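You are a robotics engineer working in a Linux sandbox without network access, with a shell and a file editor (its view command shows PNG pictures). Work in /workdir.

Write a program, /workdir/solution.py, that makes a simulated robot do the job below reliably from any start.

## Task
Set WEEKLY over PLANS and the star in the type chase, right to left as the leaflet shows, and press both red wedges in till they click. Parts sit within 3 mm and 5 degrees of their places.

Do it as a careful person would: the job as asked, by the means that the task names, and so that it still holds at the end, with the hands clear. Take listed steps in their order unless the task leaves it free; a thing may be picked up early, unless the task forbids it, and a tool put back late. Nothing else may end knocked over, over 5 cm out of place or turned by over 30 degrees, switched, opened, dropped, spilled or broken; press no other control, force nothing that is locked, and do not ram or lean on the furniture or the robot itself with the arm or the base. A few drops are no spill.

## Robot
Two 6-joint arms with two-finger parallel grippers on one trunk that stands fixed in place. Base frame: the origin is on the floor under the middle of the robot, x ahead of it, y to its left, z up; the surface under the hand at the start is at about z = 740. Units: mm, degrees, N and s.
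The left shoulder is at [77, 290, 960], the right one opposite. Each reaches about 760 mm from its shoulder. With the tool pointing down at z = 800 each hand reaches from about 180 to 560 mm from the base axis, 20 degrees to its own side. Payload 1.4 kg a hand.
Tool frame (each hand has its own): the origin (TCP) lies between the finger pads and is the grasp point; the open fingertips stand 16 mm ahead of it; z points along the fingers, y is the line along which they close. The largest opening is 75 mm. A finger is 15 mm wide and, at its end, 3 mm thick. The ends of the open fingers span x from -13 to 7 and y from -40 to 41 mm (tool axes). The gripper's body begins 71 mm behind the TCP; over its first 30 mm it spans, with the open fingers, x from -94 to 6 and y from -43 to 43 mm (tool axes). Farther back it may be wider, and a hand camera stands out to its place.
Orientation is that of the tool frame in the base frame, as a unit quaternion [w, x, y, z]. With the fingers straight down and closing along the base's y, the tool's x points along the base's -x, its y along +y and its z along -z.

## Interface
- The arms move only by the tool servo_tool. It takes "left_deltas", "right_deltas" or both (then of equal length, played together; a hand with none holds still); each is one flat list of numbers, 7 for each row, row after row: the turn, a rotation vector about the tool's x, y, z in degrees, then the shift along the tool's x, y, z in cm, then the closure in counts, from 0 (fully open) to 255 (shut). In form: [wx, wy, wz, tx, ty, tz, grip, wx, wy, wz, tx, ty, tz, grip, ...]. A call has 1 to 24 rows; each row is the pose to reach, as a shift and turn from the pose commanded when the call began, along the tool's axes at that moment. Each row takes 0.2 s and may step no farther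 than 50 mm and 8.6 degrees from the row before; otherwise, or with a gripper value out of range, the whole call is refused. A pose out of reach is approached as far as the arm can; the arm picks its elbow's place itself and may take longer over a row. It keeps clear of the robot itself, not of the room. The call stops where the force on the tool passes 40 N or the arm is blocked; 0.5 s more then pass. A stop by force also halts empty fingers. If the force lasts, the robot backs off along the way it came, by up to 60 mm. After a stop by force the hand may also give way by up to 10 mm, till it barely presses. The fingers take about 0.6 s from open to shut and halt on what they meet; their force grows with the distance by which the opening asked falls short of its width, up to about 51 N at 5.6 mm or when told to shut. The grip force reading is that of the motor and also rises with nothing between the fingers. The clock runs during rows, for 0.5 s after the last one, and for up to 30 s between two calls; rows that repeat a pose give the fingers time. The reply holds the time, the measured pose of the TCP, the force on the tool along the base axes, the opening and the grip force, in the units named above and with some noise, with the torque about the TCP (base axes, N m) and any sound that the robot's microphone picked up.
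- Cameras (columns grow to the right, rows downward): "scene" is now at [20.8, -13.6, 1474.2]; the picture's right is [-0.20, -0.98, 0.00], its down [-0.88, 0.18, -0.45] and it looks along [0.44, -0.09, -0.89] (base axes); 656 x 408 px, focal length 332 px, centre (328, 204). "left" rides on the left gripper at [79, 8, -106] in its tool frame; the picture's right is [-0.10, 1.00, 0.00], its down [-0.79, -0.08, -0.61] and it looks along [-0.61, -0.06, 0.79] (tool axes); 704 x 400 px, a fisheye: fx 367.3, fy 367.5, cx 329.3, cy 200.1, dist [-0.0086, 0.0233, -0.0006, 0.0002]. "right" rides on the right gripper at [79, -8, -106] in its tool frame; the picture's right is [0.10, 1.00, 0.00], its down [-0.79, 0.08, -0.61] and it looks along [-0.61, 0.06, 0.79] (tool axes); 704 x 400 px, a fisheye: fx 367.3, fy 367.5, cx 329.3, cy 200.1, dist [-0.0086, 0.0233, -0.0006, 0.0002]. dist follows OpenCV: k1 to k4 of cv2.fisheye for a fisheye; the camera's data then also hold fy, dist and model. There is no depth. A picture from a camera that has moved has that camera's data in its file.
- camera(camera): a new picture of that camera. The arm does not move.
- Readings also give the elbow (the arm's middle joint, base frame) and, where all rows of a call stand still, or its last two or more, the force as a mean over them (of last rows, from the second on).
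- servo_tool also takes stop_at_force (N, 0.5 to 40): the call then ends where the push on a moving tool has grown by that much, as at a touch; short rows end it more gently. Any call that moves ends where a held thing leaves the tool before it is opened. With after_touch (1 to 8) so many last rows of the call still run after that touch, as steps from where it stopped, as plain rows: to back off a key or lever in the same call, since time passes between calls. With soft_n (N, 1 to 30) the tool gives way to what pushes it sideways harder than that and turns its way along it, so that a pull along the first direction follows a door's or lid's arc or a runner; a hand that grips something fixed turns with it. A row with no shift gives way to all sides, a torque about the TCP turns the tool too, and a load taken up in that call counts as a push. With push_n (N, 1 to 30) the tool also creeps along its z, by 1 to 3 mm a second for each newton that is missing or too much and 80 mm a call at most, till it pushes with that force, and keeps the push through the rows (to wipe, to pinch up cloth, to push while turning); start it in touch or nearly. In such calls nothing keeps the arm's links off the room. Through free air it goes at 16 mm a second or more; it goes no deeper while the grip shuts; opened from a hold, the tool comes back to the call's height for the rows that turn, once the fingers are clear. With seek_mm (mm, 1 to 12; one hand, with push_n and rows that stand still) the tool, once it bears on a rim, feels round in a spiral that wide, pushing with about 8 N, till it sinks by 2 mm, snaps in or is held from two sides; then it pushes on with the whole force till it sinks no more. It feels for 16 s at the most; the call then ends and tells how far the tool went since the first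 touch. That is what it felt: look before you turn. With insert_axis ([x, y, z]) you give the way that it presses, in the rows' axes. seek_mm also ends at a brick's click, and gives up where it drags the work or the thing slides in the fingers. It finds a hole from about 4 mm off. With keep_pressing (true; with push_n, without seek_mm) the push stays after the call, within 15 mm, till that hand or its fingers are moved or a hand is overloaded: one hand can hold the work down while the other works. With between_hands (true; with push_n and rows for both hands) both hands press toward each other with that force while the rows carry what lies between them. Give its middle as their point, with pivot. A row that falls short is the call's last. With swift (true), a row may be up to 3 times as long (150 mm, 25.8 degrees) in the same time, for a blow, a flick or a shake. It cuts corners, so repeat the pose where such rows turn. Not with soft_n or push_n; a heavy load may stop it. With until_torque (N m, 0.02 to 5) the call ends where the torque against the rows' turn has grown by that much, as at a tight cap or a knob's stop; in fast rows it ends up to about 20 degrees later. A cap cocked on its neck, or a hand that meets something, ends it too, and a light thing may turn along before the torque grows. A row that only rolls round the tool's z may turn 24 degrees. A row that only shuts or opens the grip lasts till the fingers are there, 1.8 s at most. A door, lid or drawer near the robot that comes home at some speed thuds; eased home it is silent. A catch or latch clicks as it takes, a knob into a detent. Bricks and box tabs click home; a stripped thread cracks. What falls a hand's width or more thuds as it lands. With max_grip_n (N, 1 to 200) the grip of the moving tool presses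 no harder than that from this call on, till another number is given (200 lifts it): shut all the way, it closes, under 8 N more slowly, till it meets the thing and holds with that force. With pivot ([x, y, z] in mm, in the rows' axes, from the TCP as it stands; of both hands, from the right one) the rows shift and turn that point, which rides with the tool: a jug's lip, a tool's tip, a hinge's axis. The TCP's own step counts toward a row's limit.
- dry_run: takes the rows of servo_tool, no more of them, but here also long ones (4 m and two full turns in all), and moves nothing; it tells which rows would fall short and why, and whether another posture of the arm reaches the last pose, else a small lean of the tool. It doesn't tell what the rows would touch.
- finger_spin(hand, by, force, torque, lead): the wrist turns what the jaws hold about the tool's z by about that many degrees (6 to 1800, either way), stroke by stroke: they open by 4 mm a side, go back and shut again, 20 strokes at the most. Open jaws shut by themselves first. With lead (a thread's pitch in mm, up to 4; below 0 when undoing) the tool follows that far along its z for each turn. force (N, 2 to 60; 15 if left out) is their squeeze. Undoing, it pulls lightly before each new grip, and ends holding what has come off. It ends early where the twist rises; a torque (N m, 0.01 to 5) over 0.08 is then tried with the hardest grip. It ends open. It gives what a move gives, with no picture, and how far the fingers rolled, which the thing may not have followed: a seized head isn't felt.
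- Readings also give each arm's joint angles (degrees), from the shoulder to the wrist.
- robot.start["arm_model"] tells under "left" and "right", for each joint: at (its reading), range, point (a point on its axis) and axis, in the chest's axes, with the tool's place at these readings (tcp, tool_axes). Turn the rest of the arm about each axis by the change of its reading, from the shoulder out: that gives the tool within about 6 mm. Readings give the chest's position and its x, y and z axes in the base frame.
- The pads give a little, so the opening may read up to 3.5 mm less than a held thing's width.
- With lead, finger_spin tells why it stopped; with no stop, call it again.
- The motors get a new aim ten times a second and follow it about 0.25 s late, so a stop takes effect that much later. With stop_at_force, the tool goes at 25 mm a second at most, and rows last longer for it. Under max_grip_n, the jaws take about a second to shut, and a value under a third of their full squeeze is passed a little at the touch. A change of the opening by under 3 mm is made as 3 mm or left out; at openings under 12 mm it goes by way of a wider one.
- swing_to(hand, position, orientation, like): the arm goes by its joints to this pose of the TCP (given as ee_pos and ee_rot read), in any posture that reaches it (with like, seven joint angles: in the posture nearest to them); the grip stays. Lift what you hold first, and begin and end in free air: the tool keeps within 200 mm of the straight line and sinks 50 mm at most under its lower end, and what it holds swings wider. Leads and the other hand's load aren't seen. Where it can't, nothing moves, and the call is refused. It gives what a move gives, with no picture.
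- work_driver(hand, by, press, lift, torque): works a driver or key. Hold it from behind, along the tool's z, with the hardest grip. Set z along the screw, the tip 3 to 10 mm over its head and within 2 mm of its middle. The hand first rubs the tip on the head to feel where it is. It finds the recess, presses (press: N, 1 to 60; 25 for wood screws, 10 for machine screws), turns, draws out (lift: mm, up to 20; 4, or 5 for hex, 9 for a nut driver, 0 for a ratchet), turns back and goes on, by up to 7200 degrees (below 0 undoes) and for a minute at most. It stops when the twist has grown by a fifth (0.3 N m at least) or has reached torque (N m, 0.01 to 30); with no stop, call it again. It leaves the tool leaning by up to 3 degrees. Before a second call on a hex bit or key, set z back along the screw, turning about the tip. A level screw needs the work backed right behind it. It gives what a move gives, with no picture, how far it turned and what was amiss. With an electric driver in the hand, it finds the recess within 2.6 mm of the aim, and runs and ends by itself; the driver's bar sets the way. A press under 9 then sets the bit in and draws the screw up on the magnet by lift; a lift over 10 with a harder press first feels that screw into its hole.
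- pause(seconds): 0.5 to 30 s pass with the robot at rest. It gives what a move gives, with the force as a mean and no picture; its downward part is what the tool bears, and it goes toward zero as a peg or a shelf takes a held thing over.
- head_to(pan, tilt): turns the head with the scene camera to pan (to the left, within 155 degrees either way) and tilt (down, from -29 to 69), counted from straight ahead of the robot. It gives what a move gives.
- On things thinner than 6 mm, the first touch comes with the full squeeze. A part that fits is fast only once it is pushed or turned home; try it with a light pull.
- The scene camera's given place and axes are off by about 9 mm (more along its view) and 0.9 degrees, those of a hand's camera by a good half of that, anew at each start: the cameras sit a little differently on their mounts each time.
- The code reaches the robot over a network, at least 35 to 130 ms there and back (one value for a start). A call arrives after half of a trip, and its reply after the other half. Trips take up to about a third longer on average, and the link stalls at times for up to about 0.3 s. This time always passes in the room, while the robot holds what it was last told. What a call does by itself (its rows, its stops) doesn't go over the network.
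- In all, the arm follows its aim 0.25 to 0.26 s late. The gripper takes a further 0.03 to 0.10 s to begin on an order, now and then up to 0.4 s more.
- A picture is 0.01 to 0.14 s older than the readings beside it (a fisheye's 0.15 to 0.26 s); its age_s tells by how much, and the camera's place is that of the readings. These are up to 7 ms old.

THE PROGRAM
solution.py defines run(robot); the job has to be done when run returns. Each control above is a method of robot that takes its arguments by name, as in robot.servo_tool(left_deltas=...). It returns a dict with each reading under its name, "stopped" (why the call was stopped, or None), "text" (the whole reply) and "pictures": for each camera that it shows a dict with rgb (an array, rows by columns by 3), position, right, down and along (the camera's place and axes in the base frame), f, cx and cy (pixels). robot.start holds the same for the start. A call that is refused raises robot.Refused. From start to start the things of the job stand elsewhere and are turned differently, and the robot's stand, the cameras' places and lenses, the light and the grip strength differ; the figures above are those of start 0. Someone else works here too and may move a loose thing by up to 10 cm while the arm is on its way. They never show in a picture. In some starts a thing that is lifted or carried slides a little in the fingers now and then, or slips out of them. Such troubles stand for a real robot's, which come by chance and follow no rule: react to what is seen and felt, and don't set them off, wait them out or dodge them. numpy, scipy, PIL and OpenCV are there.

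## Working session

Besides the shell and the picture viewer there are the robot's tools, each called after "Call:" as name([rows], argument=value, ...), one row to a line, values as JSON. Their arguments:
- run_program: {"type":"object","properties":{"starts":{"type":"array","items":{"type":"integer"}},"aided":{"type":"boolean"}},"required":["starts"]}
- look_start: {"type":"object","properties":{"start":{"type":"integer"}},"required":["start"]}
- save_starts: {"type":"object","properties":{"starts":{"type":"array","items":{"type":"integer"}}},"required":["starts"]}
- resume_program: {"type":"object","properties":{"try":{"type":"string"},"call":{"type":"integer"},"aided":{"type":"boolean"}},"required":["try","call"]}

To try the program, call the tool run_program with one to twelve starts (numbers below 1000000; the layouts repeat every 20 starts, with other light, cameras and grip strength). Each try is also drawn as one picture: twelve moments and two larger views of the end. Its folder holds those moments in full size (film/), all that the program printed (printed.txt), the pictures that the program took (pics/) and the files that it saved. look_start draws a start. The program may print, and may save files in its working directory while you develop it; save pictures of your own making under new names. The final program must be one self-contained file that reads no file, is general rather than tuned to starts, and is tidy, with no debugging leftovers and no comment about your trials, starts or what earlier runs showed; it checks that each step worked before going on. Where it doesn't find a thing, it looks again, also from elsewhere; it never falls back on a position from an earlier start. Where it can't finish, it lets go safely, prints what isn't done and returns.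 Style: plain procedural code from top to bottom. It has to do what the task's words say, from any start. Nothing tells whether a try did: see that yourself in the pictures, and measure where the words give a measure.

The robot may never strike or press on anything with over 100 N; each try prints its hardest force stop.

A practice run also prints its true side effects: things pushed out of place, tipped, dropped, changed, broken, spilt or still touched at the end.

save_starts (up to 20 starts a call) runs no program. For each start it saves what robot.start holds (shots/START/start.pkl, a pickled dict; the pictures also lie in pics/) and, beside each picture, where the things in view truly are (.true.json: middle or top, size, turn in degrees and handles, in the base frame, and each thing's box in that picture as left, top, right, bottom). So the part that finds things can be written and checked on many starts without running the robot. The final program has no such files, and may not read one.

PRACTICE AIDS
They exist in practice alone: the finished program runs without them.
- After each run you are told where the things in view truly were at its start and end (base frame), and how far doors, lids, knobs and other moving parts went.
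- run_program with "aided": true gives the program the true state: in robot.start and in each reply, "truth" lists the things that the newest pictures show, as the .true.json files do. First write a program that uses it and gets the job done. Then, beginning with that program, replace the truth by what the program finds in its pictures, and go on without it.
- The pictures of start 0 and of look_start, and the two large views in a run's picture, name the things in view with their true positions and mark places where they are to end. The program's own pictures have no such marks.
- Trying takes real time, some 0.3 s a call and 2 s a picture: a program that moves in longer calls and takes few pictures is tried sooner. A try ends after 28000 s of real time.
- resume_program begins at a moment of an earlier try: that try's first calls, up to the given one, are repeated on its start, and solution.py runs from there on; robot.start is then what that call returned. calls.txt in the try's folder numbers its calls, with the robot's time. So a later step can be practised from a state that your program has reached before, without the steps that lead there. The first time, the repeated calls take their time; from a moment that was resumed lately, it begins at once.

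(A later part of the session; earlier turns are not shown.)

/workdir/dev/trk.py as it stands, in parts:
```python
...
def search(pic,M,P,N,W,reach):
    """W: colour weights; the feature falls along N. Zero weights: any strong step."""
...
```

```bash
cd /workdir && cat src/p4.py
```

```text
# ---------------------------------------------------------------- the map of the table

def tints(view, rgb):
    """How much warmer and redder than the table the pixels are."""
    return np.subtract(colour_ratios(rgb), np.reshape(colour_ratios(S.arms[view.hand].table), (2, 1, 1)))


def map_table(view):
    """Adds the view's votes to the map: bare table, bare tray or the leaflet's paper."""
    hidden = hidden_by(view, set_parts())
    outline = project(view, place(S.chase, CORNERS * [94, 57, 12] - [0, 0, 10]))
    cv2.fillConvexPoly(hidden, cv2.convexHull(outline.astype(np.int32)), 1)
    soft = SimpleNamespace(lens=view.lens, camera=view.camera, hidden=hidden,
                           rgb=cv2.GaussianBlur(view.rgb, (0, 0), 1.3))
    rgb, seen = flatten(soft, shift(MAP_X.mean(), 0, TABLE + 1), np.ptp(MAP_X) / 2, MAP_Y[-1], 1 / CELL)
    x, y, z = view.camera[:3, 3]
    near = np.ones((3, 3))
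    seen = cv2.erode(np.uint8(seen & (np.hypot(MAP_X - x, MAP_Y[:, None] - y) < 1.7 * (z - TABLE))), near) > 0
    (warm, red), light = tints(view, rgb), np.log(rgb.mean(2) + 6)
    even = seen & (cv2.morphologyEx(light, cv2.MORPH_GRADIENT, near) < .14)
    table = even & (abs(warm) < .09) & (abs(red) < .06)
    if table.sum() > 150:
        light, grey = light - np.median(light[table]), abs(red - .3 * warm) < .09
        S.votes += np.dstack([table & (light > -.45), even & grey & (warm < -.2) & (abs(light + 1) < .5),
                              seen & grey & (warm < -.13) & (light > -.25)])
        find_leaflet()


def mapped(kind):
    return (S.votes.argmax(2) == kind) & S.votes.any(2)


def tray_cells():
    """The cells of the map that lie within a tray, whatever they show."""
    grey = cv2.morphologyEx(np.uint8(mapped(1)), cv2.MORPH_OPEN, np.ones((3, 3)))
    trays = np.zeros_like(grey)
    for outline in cv2.findContours(grey, cv2.RETR_EXTERNAL, cv2.CHAIN_APPROX_SIMPLE)[0]:
        if cv2.contourArea(outline) * CELL ** 2 > 80 ** 2:
            cv2.fillConvexPoly(trays, cv2.convexHull(outline), 1)
    return trays > 0


def leaflet_cells():
    """The cells of the map that show the leaflet: wide pale patches behind the chase's middle, outside the trays."""
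    pale = mapped(2) & ~tray_cells() & (MAP_X > S.chase[0, 3] + 50) & (abs(MAP_Y - S.chase[1, 3]) < 330)[:, None]
    pale = cv2.morphologyEx(np.uint8(pale), cv2.MORPH_OPEN, np.ones((7, 2)))
    _, labels, patches, _ = cv2.connectedComponentsWithStats(pale)
    return (pale > 0) & (patches[labels, cv2.CC_STAT_HEIGHT] * CELL > 80)


def find_leaflet():
    """Where the leaflet's foot is in each row of the map, and how far the hands may go there."""
    paper = leaflet_cells()
    bare = tray_cells() | (cv2.morphologyEx(np.uint8(mapped(0)), cv2.MORPH_OPEN, np.ones((3, 3))) > 0)
    foot = np.where(paper.any(1), MAP_X[paper.argmax(1)] - CELL, 1e3)
    unseen = np.where(abs(MAP_Y - S.chase[1, 3]) < 280, S.chase[0, 3] + 120, 700)
    back = np.where(paper.any(1), foot, np.maximum(unseen, (bare * MAP_X).max(1)))
    S.paper, S.back = (minimum_filter1d(median_filter(edge, 7), 9) for edge in (foot, back))


def on_leaflet(point):
    return point[0] > np.interp(point[1], MAP_Y, S.paper)


def off_chase(points):
    """How far the points lie outside the chase's outline."""
    return norm(np.maximum(abs(place(inv(S.chase), points)[..., :2]) - CHASE_HALF, 0), axis=-1)


def floors(point):
    """The heights at which a thing may rest at this point, the likeliest first."""
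    if off_chase(point) == 0:
        top, across = TABLE + CHASE_HEIGHT, abs(place(inv(S.chase), point)[1])
        return [top - CHANNEL_DEPTH, top] if abs(across - CHANNEL_MIDDLE) < 9 else [top]
    weight = np.outer(np.exp(-((MAP_Y - point[1]) / 17) ** 2), np.exp(-((MAP_X - point[0]) / 17) ** 2))
    return [TRAY, TABLE] if weight[mapped(1)].sum() > weight[mapped(0)].sum() else [TABLE, TRAY]


def free_spots():
    """Level places with room for a part and the fingers, those in the middle first."""
    spots = []
    for kind, z in (0, TABLE), (1, TRAY):
        bare = cv2.morphologyEx(np.uint8(mapped(kind)), cv2.MORPH_CLOSE, np.ones((2, 2)))
        rows, columns = np.nonzero(cv2.distanceTransform(bare, cv2.DIST_L2, 3) * CELL > (30, 24)[kind])
        spots.append(np.c_[MAP_X[columns], MAP_Y[rows], np.full(len(rows), z)])
    spots = np.vstack(spots).astype(float)
    x, y, _ = spots.T
    spots = spots[(off_chase(spots) > 34) & (x > 230) & (x < np.interp(y, MAP_Y, S.back) - 50)]
    for part in S.parts:
        spots = spots[norm(spots[:, :2] - part.pose[:2, 3], axis=1) > 50]
    spots, chosen = spots[norm((spots[:, :2] - [380, 0]) * [.7, 1], axis=1).argsort()], []
    while len(spots) and len(chosen) < 36:
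        chosen.append(spots[0])
        spots = spots[norm(spots - spots[0], axis=1) > 28 + abs(spots[0, 1]) / 6]
    return chosen


# ---------------------------------------------------------------- finding the parts

STAMPS = {name: -drawn(loops, np.eye(4), 15, 1.25)[5:-5, 19 - int(WIDTH[name] * .62):20 + int(WIDTH[name] * .62)]
          for name, loops in OUTLINES.items()}
SIDES_UP = [turn(0, 0), turn(0, 90), turn(0, -90), turn(1, 90), turn(1, -90), turn(0, 180)]
TURNS = [turn(2, yaw) @ side for side in SIDES_UP for yaw in (0, 90, 180, 270)]  # all the ways a box can rest


def well_seen(view, points, margin=19):
    """Whether a part at each of the points would be seen whole, and steeply enough to be read."""
    pixels, sight = project(view, points), view.camera[:3, 3] - points
    column, row = np.clip(np.round(pixels), 0, np.array(view.hidden.shape[::-1]) - 1).astype(int).T
    distance = norm(sight, axis=-1)
    return ((view.room[row, column] * distance / view.lens['f'] > margin) & (sight[..., 2] > .65 * distance)
            & (distance < 400))


def blobs(view):
    """The places where something has the size and colour of a loose part, and whether it is red."""
    scale, eye = .7, view.camera[:3, 3]
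    frame, reach = shift(eye[0], eye[1], TABLE + 17), round(.15 * (eye[2] - TABLE)) * 10
    rgb, seen = flatten(without(view, set_parts()), frame, reach, reach, scale)
    warm, red = tints(view, cv2.GaussianBlur(rgb, (0, 0), .7))
    disc, found = cv2.getStructuringElement(cv2.MORPH_ELLIPSE, (7, 7)), []
    for is_red, mask, least in (True, red > .6, 6.8), (False, warm > .3, 8), (False, warm > .13, 8):
        mask = cv2.morphologyEx(np.uint8(mask & seen & (is_red | (red < .6))), cv2.MORPH_CLOSE, disc)
        depth = cv2.GaussianBlur(cv2.distanceTransform(mask, cv2.DIST_L2, 3) / scale, (0, 0), 1.5)
        peaks = (depth == cv2.dilate(depth, np.ones((15, 15)))) & (depth > least) & (depth < 21)
        core = np.argwhere(depth > least - 1)
        for peak in sorted(np.argwhere(peaks), key=lambda peak: -depth[tuple(peak)]):
            near = core[norm(core - peak, axis=1) < 19 * scale]
            row, column = np.average(near, 0, depth[tuple(near.T)] - least + 1)
            point = place(frame, [column / scale - reach, row / scale - reach, 0])
            if all(norm(point - other) > 15 for other, _ in found):
                found.append((point, is_red))
    return found


def read_face(view, centre):
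    """Matches the letters' faces with the picture around a point: (match, name, pose of the face), best first."""
    frame = shift(*centre)
    rgb, _ = flatten(view, frame, 40, 40, 1.25)
    patch = np.log(np.maximum(rgb[..., 0] - .6 * rgb[..., 2], 0) + 8)
    found = []
    for yaw in range(0, 360, 10):
        turned = cv2.warpAffine(patch, cv2.getRotationMatrix2D((50, 50), yaw, 1), (101, 101))[18:-18, 18:-18]
        for name, stamp in STAMPS.items():
            match = cv2.matchTemplate(turned, stamp, cv2.TM_CCOEFF_NORMED)
            _, best, _, at = cv2.minMaxLoc(match)
            found.append((best, name, yaw, (np.array(at) - (np.array(match.shape[::-1]) - 1) / 2) / 1.25))
    found.sort(key=lambda f: -f[0])
    chosen = []
    for best, name, yaw, at in found[:40]:
        m = frame @ turn(2, yaw) @ shift(*at, 0)
        if best > found[0][0] - .13 and all(name != other or m[:2, 0] @ o[:2, 0] < .85 for _, other, o in chosen):
            chosen.append((best, name, m))
    return chosen[:5]


def reach_down(name, m):
    """How far a part that is turned as in m reaches below its middle."""
    return abs(m[2, :3]) @ half_size(name)


def rest_on(view, name, m, floor):
    """The part's pose, moved along the line of sight till the part rests on the floor."""
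    sight = view.camera[:3, 3] - m[:3, 3]
    return shift(*sight * (floor + reach_down(name, m) - m[2, 3]) / sight[2]) @ m


def fit_part(view, name, guess, sigma=(.5, .5, 10, 5, 5, 1.5), reaches=(5, 3, 2, 2), covers=(), axes=np.eye(4)):
    """Fits a part; sigma goes by the given axes: three turns, then three shifts."""
    frame = shift(*guess[:3, 3] - axes[:3, 3]) @ axes
    turned, model = inv(frame) @ guess, part_model(name, guess[2, :3])

    def turned_model(_, eye):
        rows = model(view, place(inv(turned), eye))
        return np.c_[place(turned, rows[:, :3]), place(turned, rows[:, 3:6]), rows[:, 6:]]

    found = fit([view], frame, turned_model, sigma, reaches, covers)
    found.name, found.pose, found.score = name, found.pose @ turned, found.share
    found.sure, found.distance = False, norm(view.camera[:3, 3] - guess[:3, 3])
    return found


def best(fits):
    return max(fits, key=lambda found: found.score, default=None)


def read_letter(view, point):
    """The upright letter at this point, if there is one."""
    fits, levels = [], floors(point)
    for match, name, face in read_face(view, [point[0], point[1], levels[0] + 23]):
        for floor in levels if match > .6 else []:
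            sight = view.camera[:3, 3] - face[:3, 3]
            guess = shift(*sight * (floor - levels[0]) / sight[2]) @ face @ shift(0, 0, -half_size(name)[2])
            fits.append(fit_part(view, name, guess, reaches=(4, 3, 2, 2)))
            fits[-1].score += match - .05 * (floor != levels[0])
    found = best(fits)
    if found and found.score > 1.1 and found.share > .36:
        found.sure = True
        return found


def rough_box(view, name, point, steps=(0,)):
    """The rough pose of a wedge or a blank block at this point, or so many mm beside it."""
    reach = 8 if norm(view.camera[:3, 3] - point) < 260 else 5
    guesses = [rest_on(view, name, shift(*point + [x, y, 0]) @ turn(2, yaw), floors(point)[0])
               for x in steps for y in steps for yaw in range(0, 180 if name == WEDGE else 90, 30)]
    return best(fit_part(view, name, guess, (.5, .5, 20, 8, 8, 1), (reach, 5, 3, 2, 2)) for guess in guesses)


def on_trail(point, radius):
    """Whether a point is near the place where the part in hand was last known to be."""
    return S.trail is not None and norm(point[:2] - S.trail) < radius


def identify(view, point, red):
    """The part that a blob is, if any; after a mishap, a block may also lie askew on the chase or where it fell."""
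    if on_leaflet(point) or not well_seen(view, point, 13):
        return None
    part = rough_box(view, WEDGE, point) if red else read_letter(view, point) or rough_box(view, BLANK, point)
    likely = part.name != BLANK or part.share > .36 or S.mishap and (off_chase(point) < 12 or on_trail(point, 70))
    return part if likely and well_seen(view, part.pose[:3, 3], 15) else None


def parts_in(view):
    """The loose parts in a view; blocks that touch make one blob, so the letters read are taken out for a second go."""
    found = [identify(view, point, red) for point, red in blobs(view)]
    letters = [(part.name, part.pose) for part in found if part and part.sure]
    rest = without(view, letters)
    beside = [identify(rest, point, red) for point, red in blobs(rest)
              if any(apart(shift(*point), m) < 38 for _, m in letters)]
    return [part for part in found if part] + [part for part in beside
                                               if part and all(apart(part.pose, m) > 16 for _, m in letters)]


def take_stock(view):
    """Brings the map and the list of loose parts up to date with a view."""
    map_table(view)
    for part in parts_in(view):
        twins = [old for old in S.parts if apart(old.pose, part.pose) < 16]
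        if not any(outranks(old, part) for old in twins):
            S.parts = [old for old in S.parts if not any(old is twin for twin in twins)] + [part]
    S.parts = [part for part in S.parts
               if not on_leaflet(part.pose[:3, 3]) and all(apart(part.pose, m) > 12 for _, m in set_parts())]


def outranks(old, new):
    """Whether an earlier sighting at the same place is the better one."""
    if old.name == ASKEW:
        return not new.sure
    if (old.name == WEDGE) != (new.name == WEDGE):
        return old.name == WEDGE and new.name == BLANK
    if old.sure != new.sure:
        return old.sure and old.distance < 1.3 * new.distance
    if old.name != new.name:
        return old.score - old.distance / 1500 > new.score - new.distance / 1500
    return old.distance < .8 * new.distance


def forget(part):
    S.parts = [other for other in S.parts if other is not part]


def survey(done, centre=(400, 0), radius=1e3):
    """Looks over the table around a point until done() holds: from as few places as will do, and from new ones."""
    cells = np.array([(x, y, TABLE + 20.) for x in range(180, 660, 24) for y in range(-552, 553, 24)])
    cells = cells[norm(cells[:, :2] - centre, axis=1) < radius]
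    cells = cells[norm(cells[:, :2] - centre, axis=1).argsort()]
    options = []
    for hand, arm in S.arms.items():
        for x, y in itertools.product(range(220, 640, 80), range(-80, 520, 80)):
            target = np.array([x, y * SIDE[hand], TABLE + 20.])
            for roll, distance in ((0, 330), (90, 270), (-90, 270)) if norm(target[:2] - centre) < radius + 60 else ():
                goal = viewpoint(hand, target, distance, roll, 12 * (roll == 0), 22)
                if goal is not None:
                    view = SimpleNamespace(**{**vars(arm.open_view), 'camera': goal @ arm.mount})
                    options.append((hand, goal, well_seen(view, cells, 24)))
    worth = np.linspace(1, .4, len(cells))
    while options and not done():
        worth[cells[:, 0] > np.interp(cells[:, 1], MAP_Y, S.paper) - 10] = 0
        gains = [worth[covered].sum() * (.5 if S.arms[hand].parked else 1) for hand, _, covered in options]
        if max(gains) < .8:
            break
        visits = [sum(apart(goal, other) < 25 for other in S.surveyed) for _, goal, _ in options]
        hand, goal, _ = options.pop(int(np.argmax(gains / np.exp2(visits))))
        if strain(hand, goal) < 10:
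            S.surveyed.append(goal)
            S.arms[hand].grip = 0
            go(hand, goal)
            view = look(hand)
            take_stock(view)
            worth[well_seen(view, cells)] = 0
            note('survey', hand, goal[:3, 3], max(gains), ' '.join(p.name for p in S.parts))


def ink_match(view, name, m):
    """How well the dark places on a lying block agree with where its letter would be in this pose."""
    half, eye = half_size(name), place(inv(m), view.camera[:3, 3])
    grid = np.array(list(itertools.product(np.linspace(-.7, .7, 7), repeat=2)))

    def red(points):
        return cv2.remap(view.rgb, project(view, place(m, points))[None].astype(np.float32), None, 1)[0, :, 0]

    def side(normal):
        return (normal * .85 + grid @ np.eye(3)[normal == 0]) * half

    sides = [normal for normal in np.vstack([np.eye(3), -np.eye(3)]) if normal[2] < 1 and normal @ unit(eye) > .3]
    bright = np.median(red(side(m[2, :3].round())))
    match = -sum(np.clip(2.5 - 10 * red(side(normal)) / bright, 0, 1).mean() for normal in sides)
    ink = np.argwhere(drawn(OUTLINES[name], np.eye(4), 15, 1) > .95) - 15
    ink = np.c_[ink[:, ::-1], np.full(len(ink), half[2] - .5)]
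    if unit(eye)[2] < .2:  # then only what stands out beyond the wood shows
        wood = cv2.convexHull(project(view, place(m, solid(name))).astype(np.float32))
        ink = ink[[cv2.pointPolygonTest(wood, pixel.tolist(), True) < -1 for pixel in project(view, place(m, ink))]]
    if len(ink):
        match += (np.clip(2.6 - 7 * red(ink) / bright, 0, 1).mean() - .35) * min(1, len(ink) / 12)
    return match


def known_near(point):
    """The known parts (name, pose) that stand so close to a point that they may touch what lies there."""
    return [(part.name, part.pose) for part in S.parts if part.sure and 14 < apart(part.pose, shift(*point)) < 36]


def mark_askew(part):
    """Stands a roomy box, square with the chase, in for a part whose pose cannot be told."""
    x, y, _ = point = part.pose[:3, 3]
    part.name, part.pose = ASKEW, level(S.chase, TABLE + (21.5 if off_chase(point) < 4 else 12.5))
    part.pose[:2, 3] = x, y


def inspect(part, name):
    """Works out from close by, and from several sides, how a wedge or a block with no face in sight lies."""
    point, poses, scores, sightings, missed = part.pose[:3, 3], [], 0, [], 0
    forget(part)
    for roll in 0, 100, -100:
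        goals = {hand: viewpoint(hand, point, 190, roll, -12, 23) for hand in SIDE}
        hands = [hand for hand in SIDE if goals[hand] is not None]
        if not hands:
            continue
        hand = min(hands, key=lambda h: strain(h, goals[h]) + 2 * S.arms[h].parked - SIDE[h] * point[1] / 100)
        S.arms[hand].grip = 0
        go(hand, goals[hand])
        whole = look(hand)
        view = without(whole, known_near(point))
        near = [p for p, red in blobs(view) if red == (name == WEDGE) and norm((p - point)[:2]) < 22]
        missed += not near
        if not poses:
            if not near or name != WEDGE and read_letter(view, near[0]):
                take_stock(whole)
                return
            box = rough_box(view, WEDGE if name == WEDGE else BLANK, near[0], (-7, 0, 7))
            point, tops = box.pose[:3, 3], TURNS[4 * (name != WEDGE):]
            poses = [rest_on(view, name, level(box.pose, point[2]) @ m, floor) for floor in floors(point) for m in tops]
            scores = np.array([-.04 * (i >= len(tops)) - .03 * (m[2, 2] < -.5) for i, m in enumerate(poses)])
            fits = [fit_part(view, name, m, (.5, .5, 8, 3, 3, 1.5)) for m in poses]
            poses = [found.pose for found in fits]
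        else:
            likeliest = poses[scores.argmax()]
            moved = best(fit_part(view, name, shift(x, y, 0) @ likeliest, (.5, .5, 3, 3, 3, 2))
                         for x, y in itertools.product((-7, -3, 0, 3, 7), repeat=2)).pose[:3, 3] - likeliest[:3, 3]
            fits = [fit_part(view, name, shift(*moved) @ m, (.5, .5, 3, 2, 2, 1.5), (4, 3, 2, 2)) for m in poses]
        inks = [0 if name == WEDGE else .6 * ink_match(view, name, found.pose) for found in fits]
        scores = scores + [found.share for found in fits] + inks
        sightings.append(fits)
        upright = np.array([m[2, 2] > .5 for m in poses])
        note('inspect', name, hand, [(float(round(scores[i], 2)), poses[i][2, :3].round().astype(int).tolist(), int(np.degrees(np.arctan2(*poses[i][1::-1, 2]))), round(float(inks[i]), 2)) for i in np.argsort(-scores)[:4]])
        if name == WEDGE and scores[upright].max() > max(.6, scores[~upright].max() + .12):
            break
    if sightings:
        found = best(fits[scores.argmax()] for fits in sightings)
        found.sure, poor = True, scores.max() < .36 * len(sightings)
        if poor and on_trail(point, 160):
            mark_askew(found)
        if not poor or missed < 2:
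            S.parts.append(found)
```

```bash
cd /workdir && cp solution.py /tmp/dev_e.py && cat > solution.py <<'EOF'
def run(robot):
    print(robot.start['text'])
    for cam in 'right', 'scene':
        r = robot.camera(camera=cam)
        for t in r.get('truth', []):
            if 'wedge' in t['name'] or 'chase' in t['name'] or ' y ' in t['name'].lower() or ' l ' in t['name'].lower():
                print(cam, t)
EOF
```

```text
(no output)
```

Call:
resume_program(try="035_start321", call=397, aided=true)

```text
start 321: the program ran to its end; ended at 783 s after 2 calls; force stops 0; side effects: ty chase is still touched; ty wedge1 is still touched; picture: runs/036_start321/film.png
truly, at the start (base frame, mm): type chase middle [388.0, -29.0, 750.0], turned -55.0 degrees; letter w type block middle [331.0, 335.0, 758.0], turned -27.0 degrees; letter e type block middle [445.0, -384.0, 758.0], turned 150.0 degrees; letter e type block middle [434.0, 385.0, 758.0], turned 119.0 degrees; letter k type block middle [310.0, -370.0, 758.0], turned -78.0 degrees; letter l type block middle [237.0, -214.0, 758.0], turned 97.0 degrees; letter y type block middle [333.0, 174.0, 758.0], turned 97.0 degrees; letter p type block middle [399.0, 340.0, 758.0], turned 21.0 degrees; letter l type block middle [309.0, -317.0, 758.0], turned 8.0 degrees; letter a type block middle [354.0, -344.0, 758.0], turned 121.0 degrees; letter n type block middle [357.0, 244.0, 758.0], turned -25.0 degrees; letter s type block middle [393.0, -275.0, 758.0], turned 40.0 degrees; star type block middle [353.0, 383.0, 758.0], turned -36.0 degrees; locking wedge middle [266.0, 233.0, 756.0], turned 163.0 degrees; locking wedge middle [221.0, 206.0, 756.0], turned 141.0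 degrees; letter r type block middle [267.0, -367.0, 758.0], turned -86.0 degrees
truly, at the end (base frame, mm): type chase middle [388.0, -30.0, 750.0], turned -55.0 degrees; letter w type block middle [443.0, -65.0, 762.0], turned -55.0 degrees; letter e type block middle [430.0, -45.0, 762.0], turned -55.0 degrees; letter e type block middle [418.0, -29.0, 762.0], turned -55.0 degrees; letter k type block middle [407.0, -11.0, 762.0], turned -55.0 degrees; letter l type block middle [393.0, -82.0, 762.0], turned -55.0 degrees; letter y type block middle [384.0, 22.0, 762.0], turned -55.0 degrees; letter p type block middle [403.0, -98.0, 762.0], turned -55.0 degrees; letter l type block middle [395.0, 6.0, 762.0], turned -55.0 degrees; letter a type block middle [380.0, -65.0, 762.0], turned -55.0 degrees; letter n type block middle [367.0, -45.0, 762.0], turned -55.0 degrees; letter s type block middle [355.0, -28.0, 762.0], turned -55.0 degrees; star type block middle [342.0, -10.0, 762.0], turned -55.0 degrees; locking wedge middle [266.0, 233.0, 756.0], turned 163.0 degrees; locking wedge middle [371.0, 39.0, 764.0], turned -55.0 degrees; letter t type block middle [271.0, 356.0, 758.0], turned -97.0 degrees
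eft_moment: [0.03, -0.04, 0.05]
left_width: 74.9
left_finger_force: 0.0
left_joint angles: [-42.2, 10.7, 0.0, 102.6, 67.3, 92.0, 0.5]
left_elbow: [111.0, 346.0, 1218.9]
right_ee_pos: [355.2, 65.2, 776.5]
right_ee_rot: [0.055, 0.873, -0.455, 0.166]
right_ft_force: [-3.6, -6.0, 5.2]
right_mean force: [-3.24, -5.95, 5.2]
right_moment: [-0.01, -0.01, -0.04]
right_width: 23.1
right_finger_force: 50.5
right_joint angles: [62.2, 67.5, 0.0, 52.3, 66.7, 109.2, -61.6]
right_elbow: [183.1, -66.0, 1061.0]
right joints allow a turn about the tool's z of: [180.0, -50.0]
chest position: [-0.0, -0.2, 960.0]
chest axes: [[1.0, 0.0, 0.0001], [0.0, 1.0, 0.0], [-0.0001, 0.0, 1.0]]
head pan, tilt: [0.0, 62.9]
right {'name': 'type chase', 'centre': [388.0, -30.0, 750.0], 'size': [178.0, 104.0, 20.0], 'yaw': -55.0, 'tilt': 0, 'foot_top_z': [740.0, 760.0]}
right {'name': 'letter l type block', 'centre': [393.0, -82.0, 762.0], 'size': [18.0, 24.0, 23.0], 'yaw': -55.0, 'tilt': 0, 'foot_top_z': [750.0, 773.0]}
right {'name': 'letter y type block', 'centre': [384.0, 22.0, 762.0], 'size': [22.0, 24.0, 23.0], 'yaw': -55.0, 'tilt': 0, 'foot_top_z': [750.0, 773.0]}
right {'name': 'letter l type block', 'centre': [395.0, 6.0, 762.0], 'size': [18.0, 24.0, 23.0], 'yaw': -55.0, 'tilt': 0, 'foot_top_z': [750.0, 773.0]}
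right {'name': 'locking wedge', 'centre': [266.0, 233.0, 756.0], 'size': [18.0, 24.0, 21.0], 'yaw': 163.0, 'tilt': 0, 'foot_top_z': [746.0, 767.0]}
right {'name': 'locking wedge', 'centre': [371.0, 39.0, 764.0], 'size': [18.0, 24.0, 21.0], 'yaw': -55.0, 'tilt': 2, 'foot_top_z': [753.0, 774.0]}
scene {'name': 'type chase', 'centre': [388.0, -30.0, 750.0], 'size': [178.0, 104.0, 20.0], 'yaw': -55.0, 'tilt': 0, 'foot_top_z': [740.0, 760.0]}
scene {'name': 'letter l type block', 'centre': [393.0, -82.0, 762.0], 'size': [18.0, 24.0, 23.0], 'yaw': -55.0, 'tilt': 0, 'foot_top_z': [750.0, 773.0]}
scene {'name': 'letter y type block', 'centre': [384.0, 22.0, 762.0], 'size': [22.0, 24.0, 23.0], 'yaw': -55.0, 'tilt': 0, 'foot_top_z': [750.0, 773.0]}
scene {'name': 'letter l type block', 'centre': [395.0, 6.0, 762.0], 'size': [18.0, 24.0, 23.0], 'yaw': -55.0, 'tilt': 0, 'foot_top_z': [750.0, 773.0]}
scene {'name': 'locking wedge', 'centre': [266.0, 233.0, 756.0], 'size': [18.0, 24.0, 21.0], 'yaw': 163.0, 'tilt': 0, 'foot_top_z': [746.0, 767.0]}
scene {'name': 'locking wedge', 'centre': [371.0, 39.0, 764.0], 'size': [18.0, 24.0, 21.0], 'yaw': -55.0, 'tilt': 2, 'foot_top_z': [753.0, 774.0]}
```

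Call:
resume_program(try="035_start321", call=402, aided=true)

```text
start 321: the program ran to its end; ended at 791 s after 2 calls; force stops 0; side effects: ty chase is still touched; ty wedge1 is still touched; picture: runs/037_start321/film.png
truly, at the start (base frame, mm): type chase middle [388.0, -29.0, 750.0], turned -55.0 degrees; letter w type block middle [331.0, 335.0, 758.0], turned -27.0 degrees; letter e type block middle [445.0, -384.0, 758.0], turned 150.0 degrees; letter e type block middle [434.0, 385.0, 758.0], turned 119.0 degrees; letter k type block middle [310.0, -370.0, 758.0], turned -78.0 degrees; letter l type block middle [237.0, -214.0, 758.0], turned 97.0 degrees; letter y type block middle [333.0, 174.0, 758.0], turned 97.0 degrees; letter p type block middle [399.0, 340.0, 758.0], turned 21.0 degrees; letter l type block middle [309.0, -317.0, 758.0], turned 8.0 degrees; letter a type block middle [354.0, -344.0, 758.0], turned 121.0 degrees; letter n type block middle [357.0, 244.0, 758.0], turned -25.0 degrees; letter s type block middle [393.0, -275.0, 758.0], turned 40.0 degrees; star type block middle [353.0, 383.0, 758.0], turned -36.0 degrees; locking wedge middle [266.0, 233.0, 756.0], turned 163.0 degrees; locking wedge middle [221.0, 206.0, 756.0], turned 141.0 degrees; letter r type block middle [267.0, -367.0, 758.0], turned -86.0 degrees
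truly, at the end (base frame, mm): type chase middle [388.0, -30.0, 750.0], turned -55.0 degrees; letter w type block middle [443.0, -65.0, 762.0], turned -55.0 degrees; letter e type block middle [430.0, -45.0, 762.0], turned -55.0 degrees; letter e type block middle [418.0, -29.0, 762.0], turned -55.0 degrees; letter k type block middle [407.0, -11.0, 762.0], turned -55.0 degrees; letter l type block middle [393.0, -82.0, 762.0], turned -55.0 degrees; letter y type block middle [384.0, 22.0, 762.0], turned -55.0 degrees; letter p type block middle [403.0, -98.0, 762.0], turned -55.0 degrees; letter l type block middle [395.0, 6.0, 762.0], turned -55.0 degrees; letter a type block middle [380.0, -65.0, 762.0], turned -55.0 degrees; letter n type block middle [367.0, -45.0, 762.0], turned -55.0 degrees; letter s type block middle [355.0, -28.0, 762.0], turned -55.0 degrees; star type block middle [342.0, -10.0, 762.0], turned -55.0 degrees; locking wedge middle [266.0, 233.0, 756.0], turned 163.0 degrees; locking wedge middle [371.0, 39.0, 763.0], turned -55.0 degrees; letter t type block middle [271.0, 356.0, 758.0], turned -97.0 degrees
]
left_moment: [0.03, -0.04, 0.05]
left_width: 74.9
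left_finger_force: 0.0
left_joint angles: [-42.3, 10.7, 0.0, 102.5, 67.4, 92.0, 0.4]
left_elbow: [111.0, 346.0, 1218.9]
right_ee_pos: [350.9, 68.9, 768.9]
right_ee_rot: [0.053, 0.874, -0.455, 0.16]
right_ft_force: [0.1, 0.2, 30.1]
right_mean force: [1.07, 1.81, 30.15]
right_moment: [-0.41, 0.23, -0.03]
right_width: 23.1
right_finger_force: 50.5
right_joint angles: [62.7, 68.3, 0.0, 52.3, 65.8, 108.4, -61.3]
right_elbow: [182.1, -64.0, 1058.0]
right joints allow a turn about the tool's z of: [180.0, -50.0]
chest position: [-0.3, -0.2, 960.0]
chest axes: [[1.0, 0.0, 0.0003], [0.0, 1.0, 0.0], [-0.0003, 0.0, 1.0]]
head pan, tilt: [0.0, 62.9]
right {'name': 'type chase', 'centre': [388.0, -30.0, 750.0], 'size': [178.0, 104.0, 20.0], 'yaw': -55.0, 'tilt': 0, 'foot_top_z': [740.0, 760.0]}
right {'name': 'letter l type block', 'centre': [393.0, -82.0, 762.0], 'size': [18.0, 24.0, 23.0], 'yaw': -55.0, 'tilt': 0, 'foot_top_z': [750.0, 773.0]}
right {'name': 'letter y type block', 'centre': [384.0, 22.0, 762.0], 'size': [22.0, 24.0, 23.0], 'yaw': -55.0, 'tilt': 0, 'foot_top_z': [750.0, 773.0]}
right {'name': 'letter l type block', 'centre': [395.0, 6.0, 762.0], 'size': [18.0, 24.0, 23.0], 'yaw': -55.0, 'tilt': 0, 'foot_top_z': [750.0, 773.0]}
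right {'name': 'locking wedge', 'centre': [266.0, 233.0, 756.0], 'size': [18.0, 24.0, 21.0], 'yaw': 163.0, 'tilt': 0, 'foot_top_z': [746.0, 767.0]}
right {'name': 'locking wedge', 'centre': [371.0, 39.0, 763.0], 'size': [18.0, 24.0, 21.0], 'yaw': -55.0, 'tilt': 2, 'foot_top_z': [753.0, 774.0]}
scene {'name': 'type chase', 'centre': [388.0, -30.0, 750.0], 'size': [178.0, 104.0, 20.0], 'yaw': -55.0, 'tilt': 0, 'foot_top_z': [740.0, 760.0]}
scene {'name': 'letter l type block', 'centre': [393.0, -82.0, 762.0], 'size': [18.0, 24.0, 23.0], 'yaw': -55.0, 'tilt': 0, 'foot_top_z': [750.0, 773.0]}
scene {'name': 'letter y type block', 'centre': [384.0, 22.0, 762.0], 'size': [22.0, 24.0, 23.0], 'yaw': -55.0, 'tilt': 0, 'foot_top_z': [750.0, 773.0]}
scene {'name': 'letter l type block', 'centre': [395.0, 6.0, 762.0], 'size': [18.0, 24.0, 23.0], 'yaw': -55.0, 'tilt': 0, 'foot_top_z': [750.0, 773.0]}
scene {'name': 'locking wedge', 'centre': [266.0, 233.0, 756.0], 'size': [18.0, 24.0, 21.0], 'yaw': 163.0, 'tilt': 0, 'foot_top_z': [746.0, 767.0]}
scene {'name': 'locking wedge', 'centre': [371.0, 39.0, 763.0], 'size': [18.0, 24.0, 21.0], 'yaw': -55.0, 'tilt': 2, 'foot_top_z': [753.0, 774.0]}
```

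```bash
cd /workdir && cp /tmp/dev_e.py solution.py; cat > dev/wz.py <<'EOF'
import glob, re, sys
import numpy as np
for f in sorted(glob.glob('runs/*/notes.txt')):
    if int(f.split('/')[1][:3]) < int(sys.argv[1]): continue
    L = open(f).read().split('\n')
    cur = None; out = []
    for l in L:
        if '=====' in l: cur = l.split('=====')[1].split(); head = l
        if cur and cur[0] == 'wedge':
            if ' dip ' in l:
                z = float(re.findall(r'-?\d+\.\d*', l.split('dip')[1].split(']')[0])[5]); out.append([cur[1] if cur[1] in ('left', 'right') else cur[2], re.search(r'lean (\S+)', head).group(1), 'z0', re.findall(r'-?\d+\.\d*', head.split('[')[1])[5], 'dip', z])
            elif out and ' home ' in l: out[-1] += ['home', float(re.findall(r'-?\d+\.\d*', l.split('home')[1].split(']')[0])[5])]
            elif out and ' press ' in l: out[-1].append(l.split('press')[1].split()[0])
            elif out and '!!' in l: out[-1].append('SNAP' * ('snap' in l) + 'BLK' * ('blocked' in l) + 'HAND' * ('hand on' in l))
    for o in out: print(f.split('/')[1], *o)
EOF
python3 dev/wz.py 20 | awk '{print}' | cut -c1-110 | tail -150
```

```text
021_start44 left 6.20 z0 758. dip 7.8 home 0.9 12 SNAP 17
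021_start44 left 6.10 z0 757.2 dip 6.4 home -0.8 12 SNAP 17
021_start57 left 17.62 z0 755. dip 8.7 home 1.0 12 SNAP 17
021_start57 right 0.48 z0 756. dip 1.6 home -0.1 12 SNAP 17
021_start62 left 0.13 z0 757.5 dip 6.9 home -0.0 12 SNAP 17
021_start62 right 0.16 z0 757.2 dip 8.3 home 0.5 12 SNAP 17
021_start66 left 29.73 z0 755. dip 7.2 home -0.1 12 SNAP 17
021_start66 left 17.77 z0 755.7 dip 6.1 home -1.1 12 SNAP 17
022_start41 left 6.16 z0 756.5 dip 6.8 home -0.1 12 SNAP 17
022_start41 left 0.45 z0 758. dip 7.4 home 0.1 12 SNAP 17
022_start43 left 11.93 z0 757.2 dip 5.1 home -2.3 12 17 SNAP 22                     
022_start43 left 0.35 z0 757.6 dip 7.3  home 0.5  12 SNAP 17          
022_start52 right 11.83 z0 756.9 dip 8.6 home 0.8 12 17 SNAP 22
022_start52 right 6.06 z0 750.1 dip 8.2 home 1.0 12 SNAP 17
022_start59 left 0.08 z0 756.4 dip 8.2 home 0.7 12 SNAP 17
022_start59 left 0.16 z0 757. dip 6.8 home 0.1 12 17 SNAP 22
025_start23 left 29.87 z0 756.9 dip 6.3 home -0.8 12 SNAP 17
025_start23 left 0.16 z0 756.9 dip 6.6 home -0.1 12 17 SNAP 22 
025_start46 left 29.93 z0 756.1 dip 8.5 home 1.5 12 SNAP 17
025_start46 left 18.02 z0 756.7 dip 7.4 home 0.2 12 SNAP 17
025_start47 left 24.42 z0 757.3 dip 7.2 home -0.3 12 SNAP 17
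025_start47 left 11.92 z0 757. dip 8.1 home 0.5 12 SNAP 17
025_start49 left 0.21 z0 750.1 dip 8.6 home 1.1 SNAP 12
025_start49 left 0.53 z0 755.7 dip 6.9 home -0.7 12 SNAP 17
025_start50 left 0.18 z0 757.4 dip 4.4 home 0.8 12 SNAP 17
025_start50 left 0.27 z0 756.5 dip 7.1 home 0.3 12 SNAP 17
025_start58 right 5.89 z0 751.2 dip 8.4 home 1.3 SNAP 12
025_start58 right 17.87 z0 754.7 dip 13.2 home 11.9
025_start58 right 17.87 z0 754.7 dip 10.5 home 2.9 SNAP 12 
025_start63 left 30.30 z0 757.5 dip 7.4 home -0.4 12 17 SNAP 22 
025_start63 left 0.15 z0 756.9 dip 5.9 home -0.7 12 17 SNAP 22 
025_start77 left 17.89 z0 755.6 dip 7.3 home 0.0 12 SNAP 17
025_start77 right 5.45 z0 755.5 dip 6.5 home -0.8 12 17 22 27 32 BLKHAND 36
025_start77 right 5.45 z0 755.5 dip 7.2 home -0.4 12 17 22 27 32 BLKHAND 36
025_start77 right 5.45 z0 755.5 dip 1.3 home -0.7 12 17 22 27 32 BLKHAND 36
025_start77 right 5.45 z0 755.5 dip 6.9 home -0.3 12 17 22 27 32 BLKHAND 36
025_start77 right 18.05 z0 752.1 dip 9.7 home 2.6 12 SNAP 17
029_start209 left 0.27 z0 750.4 dip 8.6 home 1.3 12 SNAP 17
029_start209 left 0.10 z0 756.4 dip 7.3 home 0.2 12 SNAP 17
035_start320 left 0.20 z0 756.1 dip 9.7 home 1.7 SNAP 12
035_start320 left 0.22 z0 756.3 dip 1.8 home -0.3 12 SNAP 17
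035_start321 right 24.35 z0 754.5 dip 3.0 home -1.5 12 17 22 27 32 BLKHAND 36
035_start321 left 0.32 z0 756.1 dip 7.8 home 0.5 12 SNAP 17
035_start321 left 0.18 z0 750.8 dip 10.0 home 2.4 12 SNAP 17
035_start322 right 0.12 z0 756.6 dip 7.4 home -0.2 12 SNAP 17
035_start322 left 6.23 z0 757.2 dip 3.1 home 0.3 12 SNAP 17
035_start324 left 12.45 z0 757.1 dip 7.4 home 0.1 12 17 SNAP 22
035_start324 left 12.10 z0 756.9 dip 6.6 home -1.1 12 SNAP 17
035_start325 right 6.48 z0 755.7 dip 6.7 home -0.5 12 SNAP 17
035_start325 left 18.82 z0 757. dip 6.9 home -0.3 12 17 SNAP 22
035_start326 left 29.60 z0 755.9 dip 3.1 home -0.0 12 SNAP 17
035_start326 left 17.93 z0 755.8 dip 8.4 home 1.0 12 SNAP 17
035_start327 right 18.01 z0 757.3 dip 7.3 home -0.3 12 SNAP 17
035_start327 left 12.22 z0 757.1 dip 8.3 home 0.5 12 SNAP 17
035_start328 left 29.89 z0 755.7 dip 6.9 home -1.0 12 SNAPBLK 17
035_start328 left 30.08 z0 755.8 dip 6.9 home -1.2 12 BLK 17
035_start328 left 30.08 z0 755.8 dip 6.9 home 0.2 12 SNAPBLK 17
035_start330 left 0.15 z0 757.3 dip 2.3 home -0.3 SNAP 12
035_start330 left 6.25 z0 756.2 dip 4.9 home -1.9 12 SNAP 17
035_start331 left 0.26 z0 757. dip 6.2 home -1.1 12 SNAP 17
035_start331 left 0.46 z0 756.6 dip 2.3 home 0.2 12 SNAP 17
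035_start340 left 5.89 z0 756.3 dip 8.5 home 1.3 SNAP 12
035_start340 left 0.15 z0 756.4 dip 7.1 home -0.1 12 SNAP 17
035_start342 left 0.43 z0 755.9 dip 7.3 home 0.7 12 SNAP 17
035_start342 right 0.17 z0 755.6 dip 7.0 home -0.0 12 SNAP 17
```

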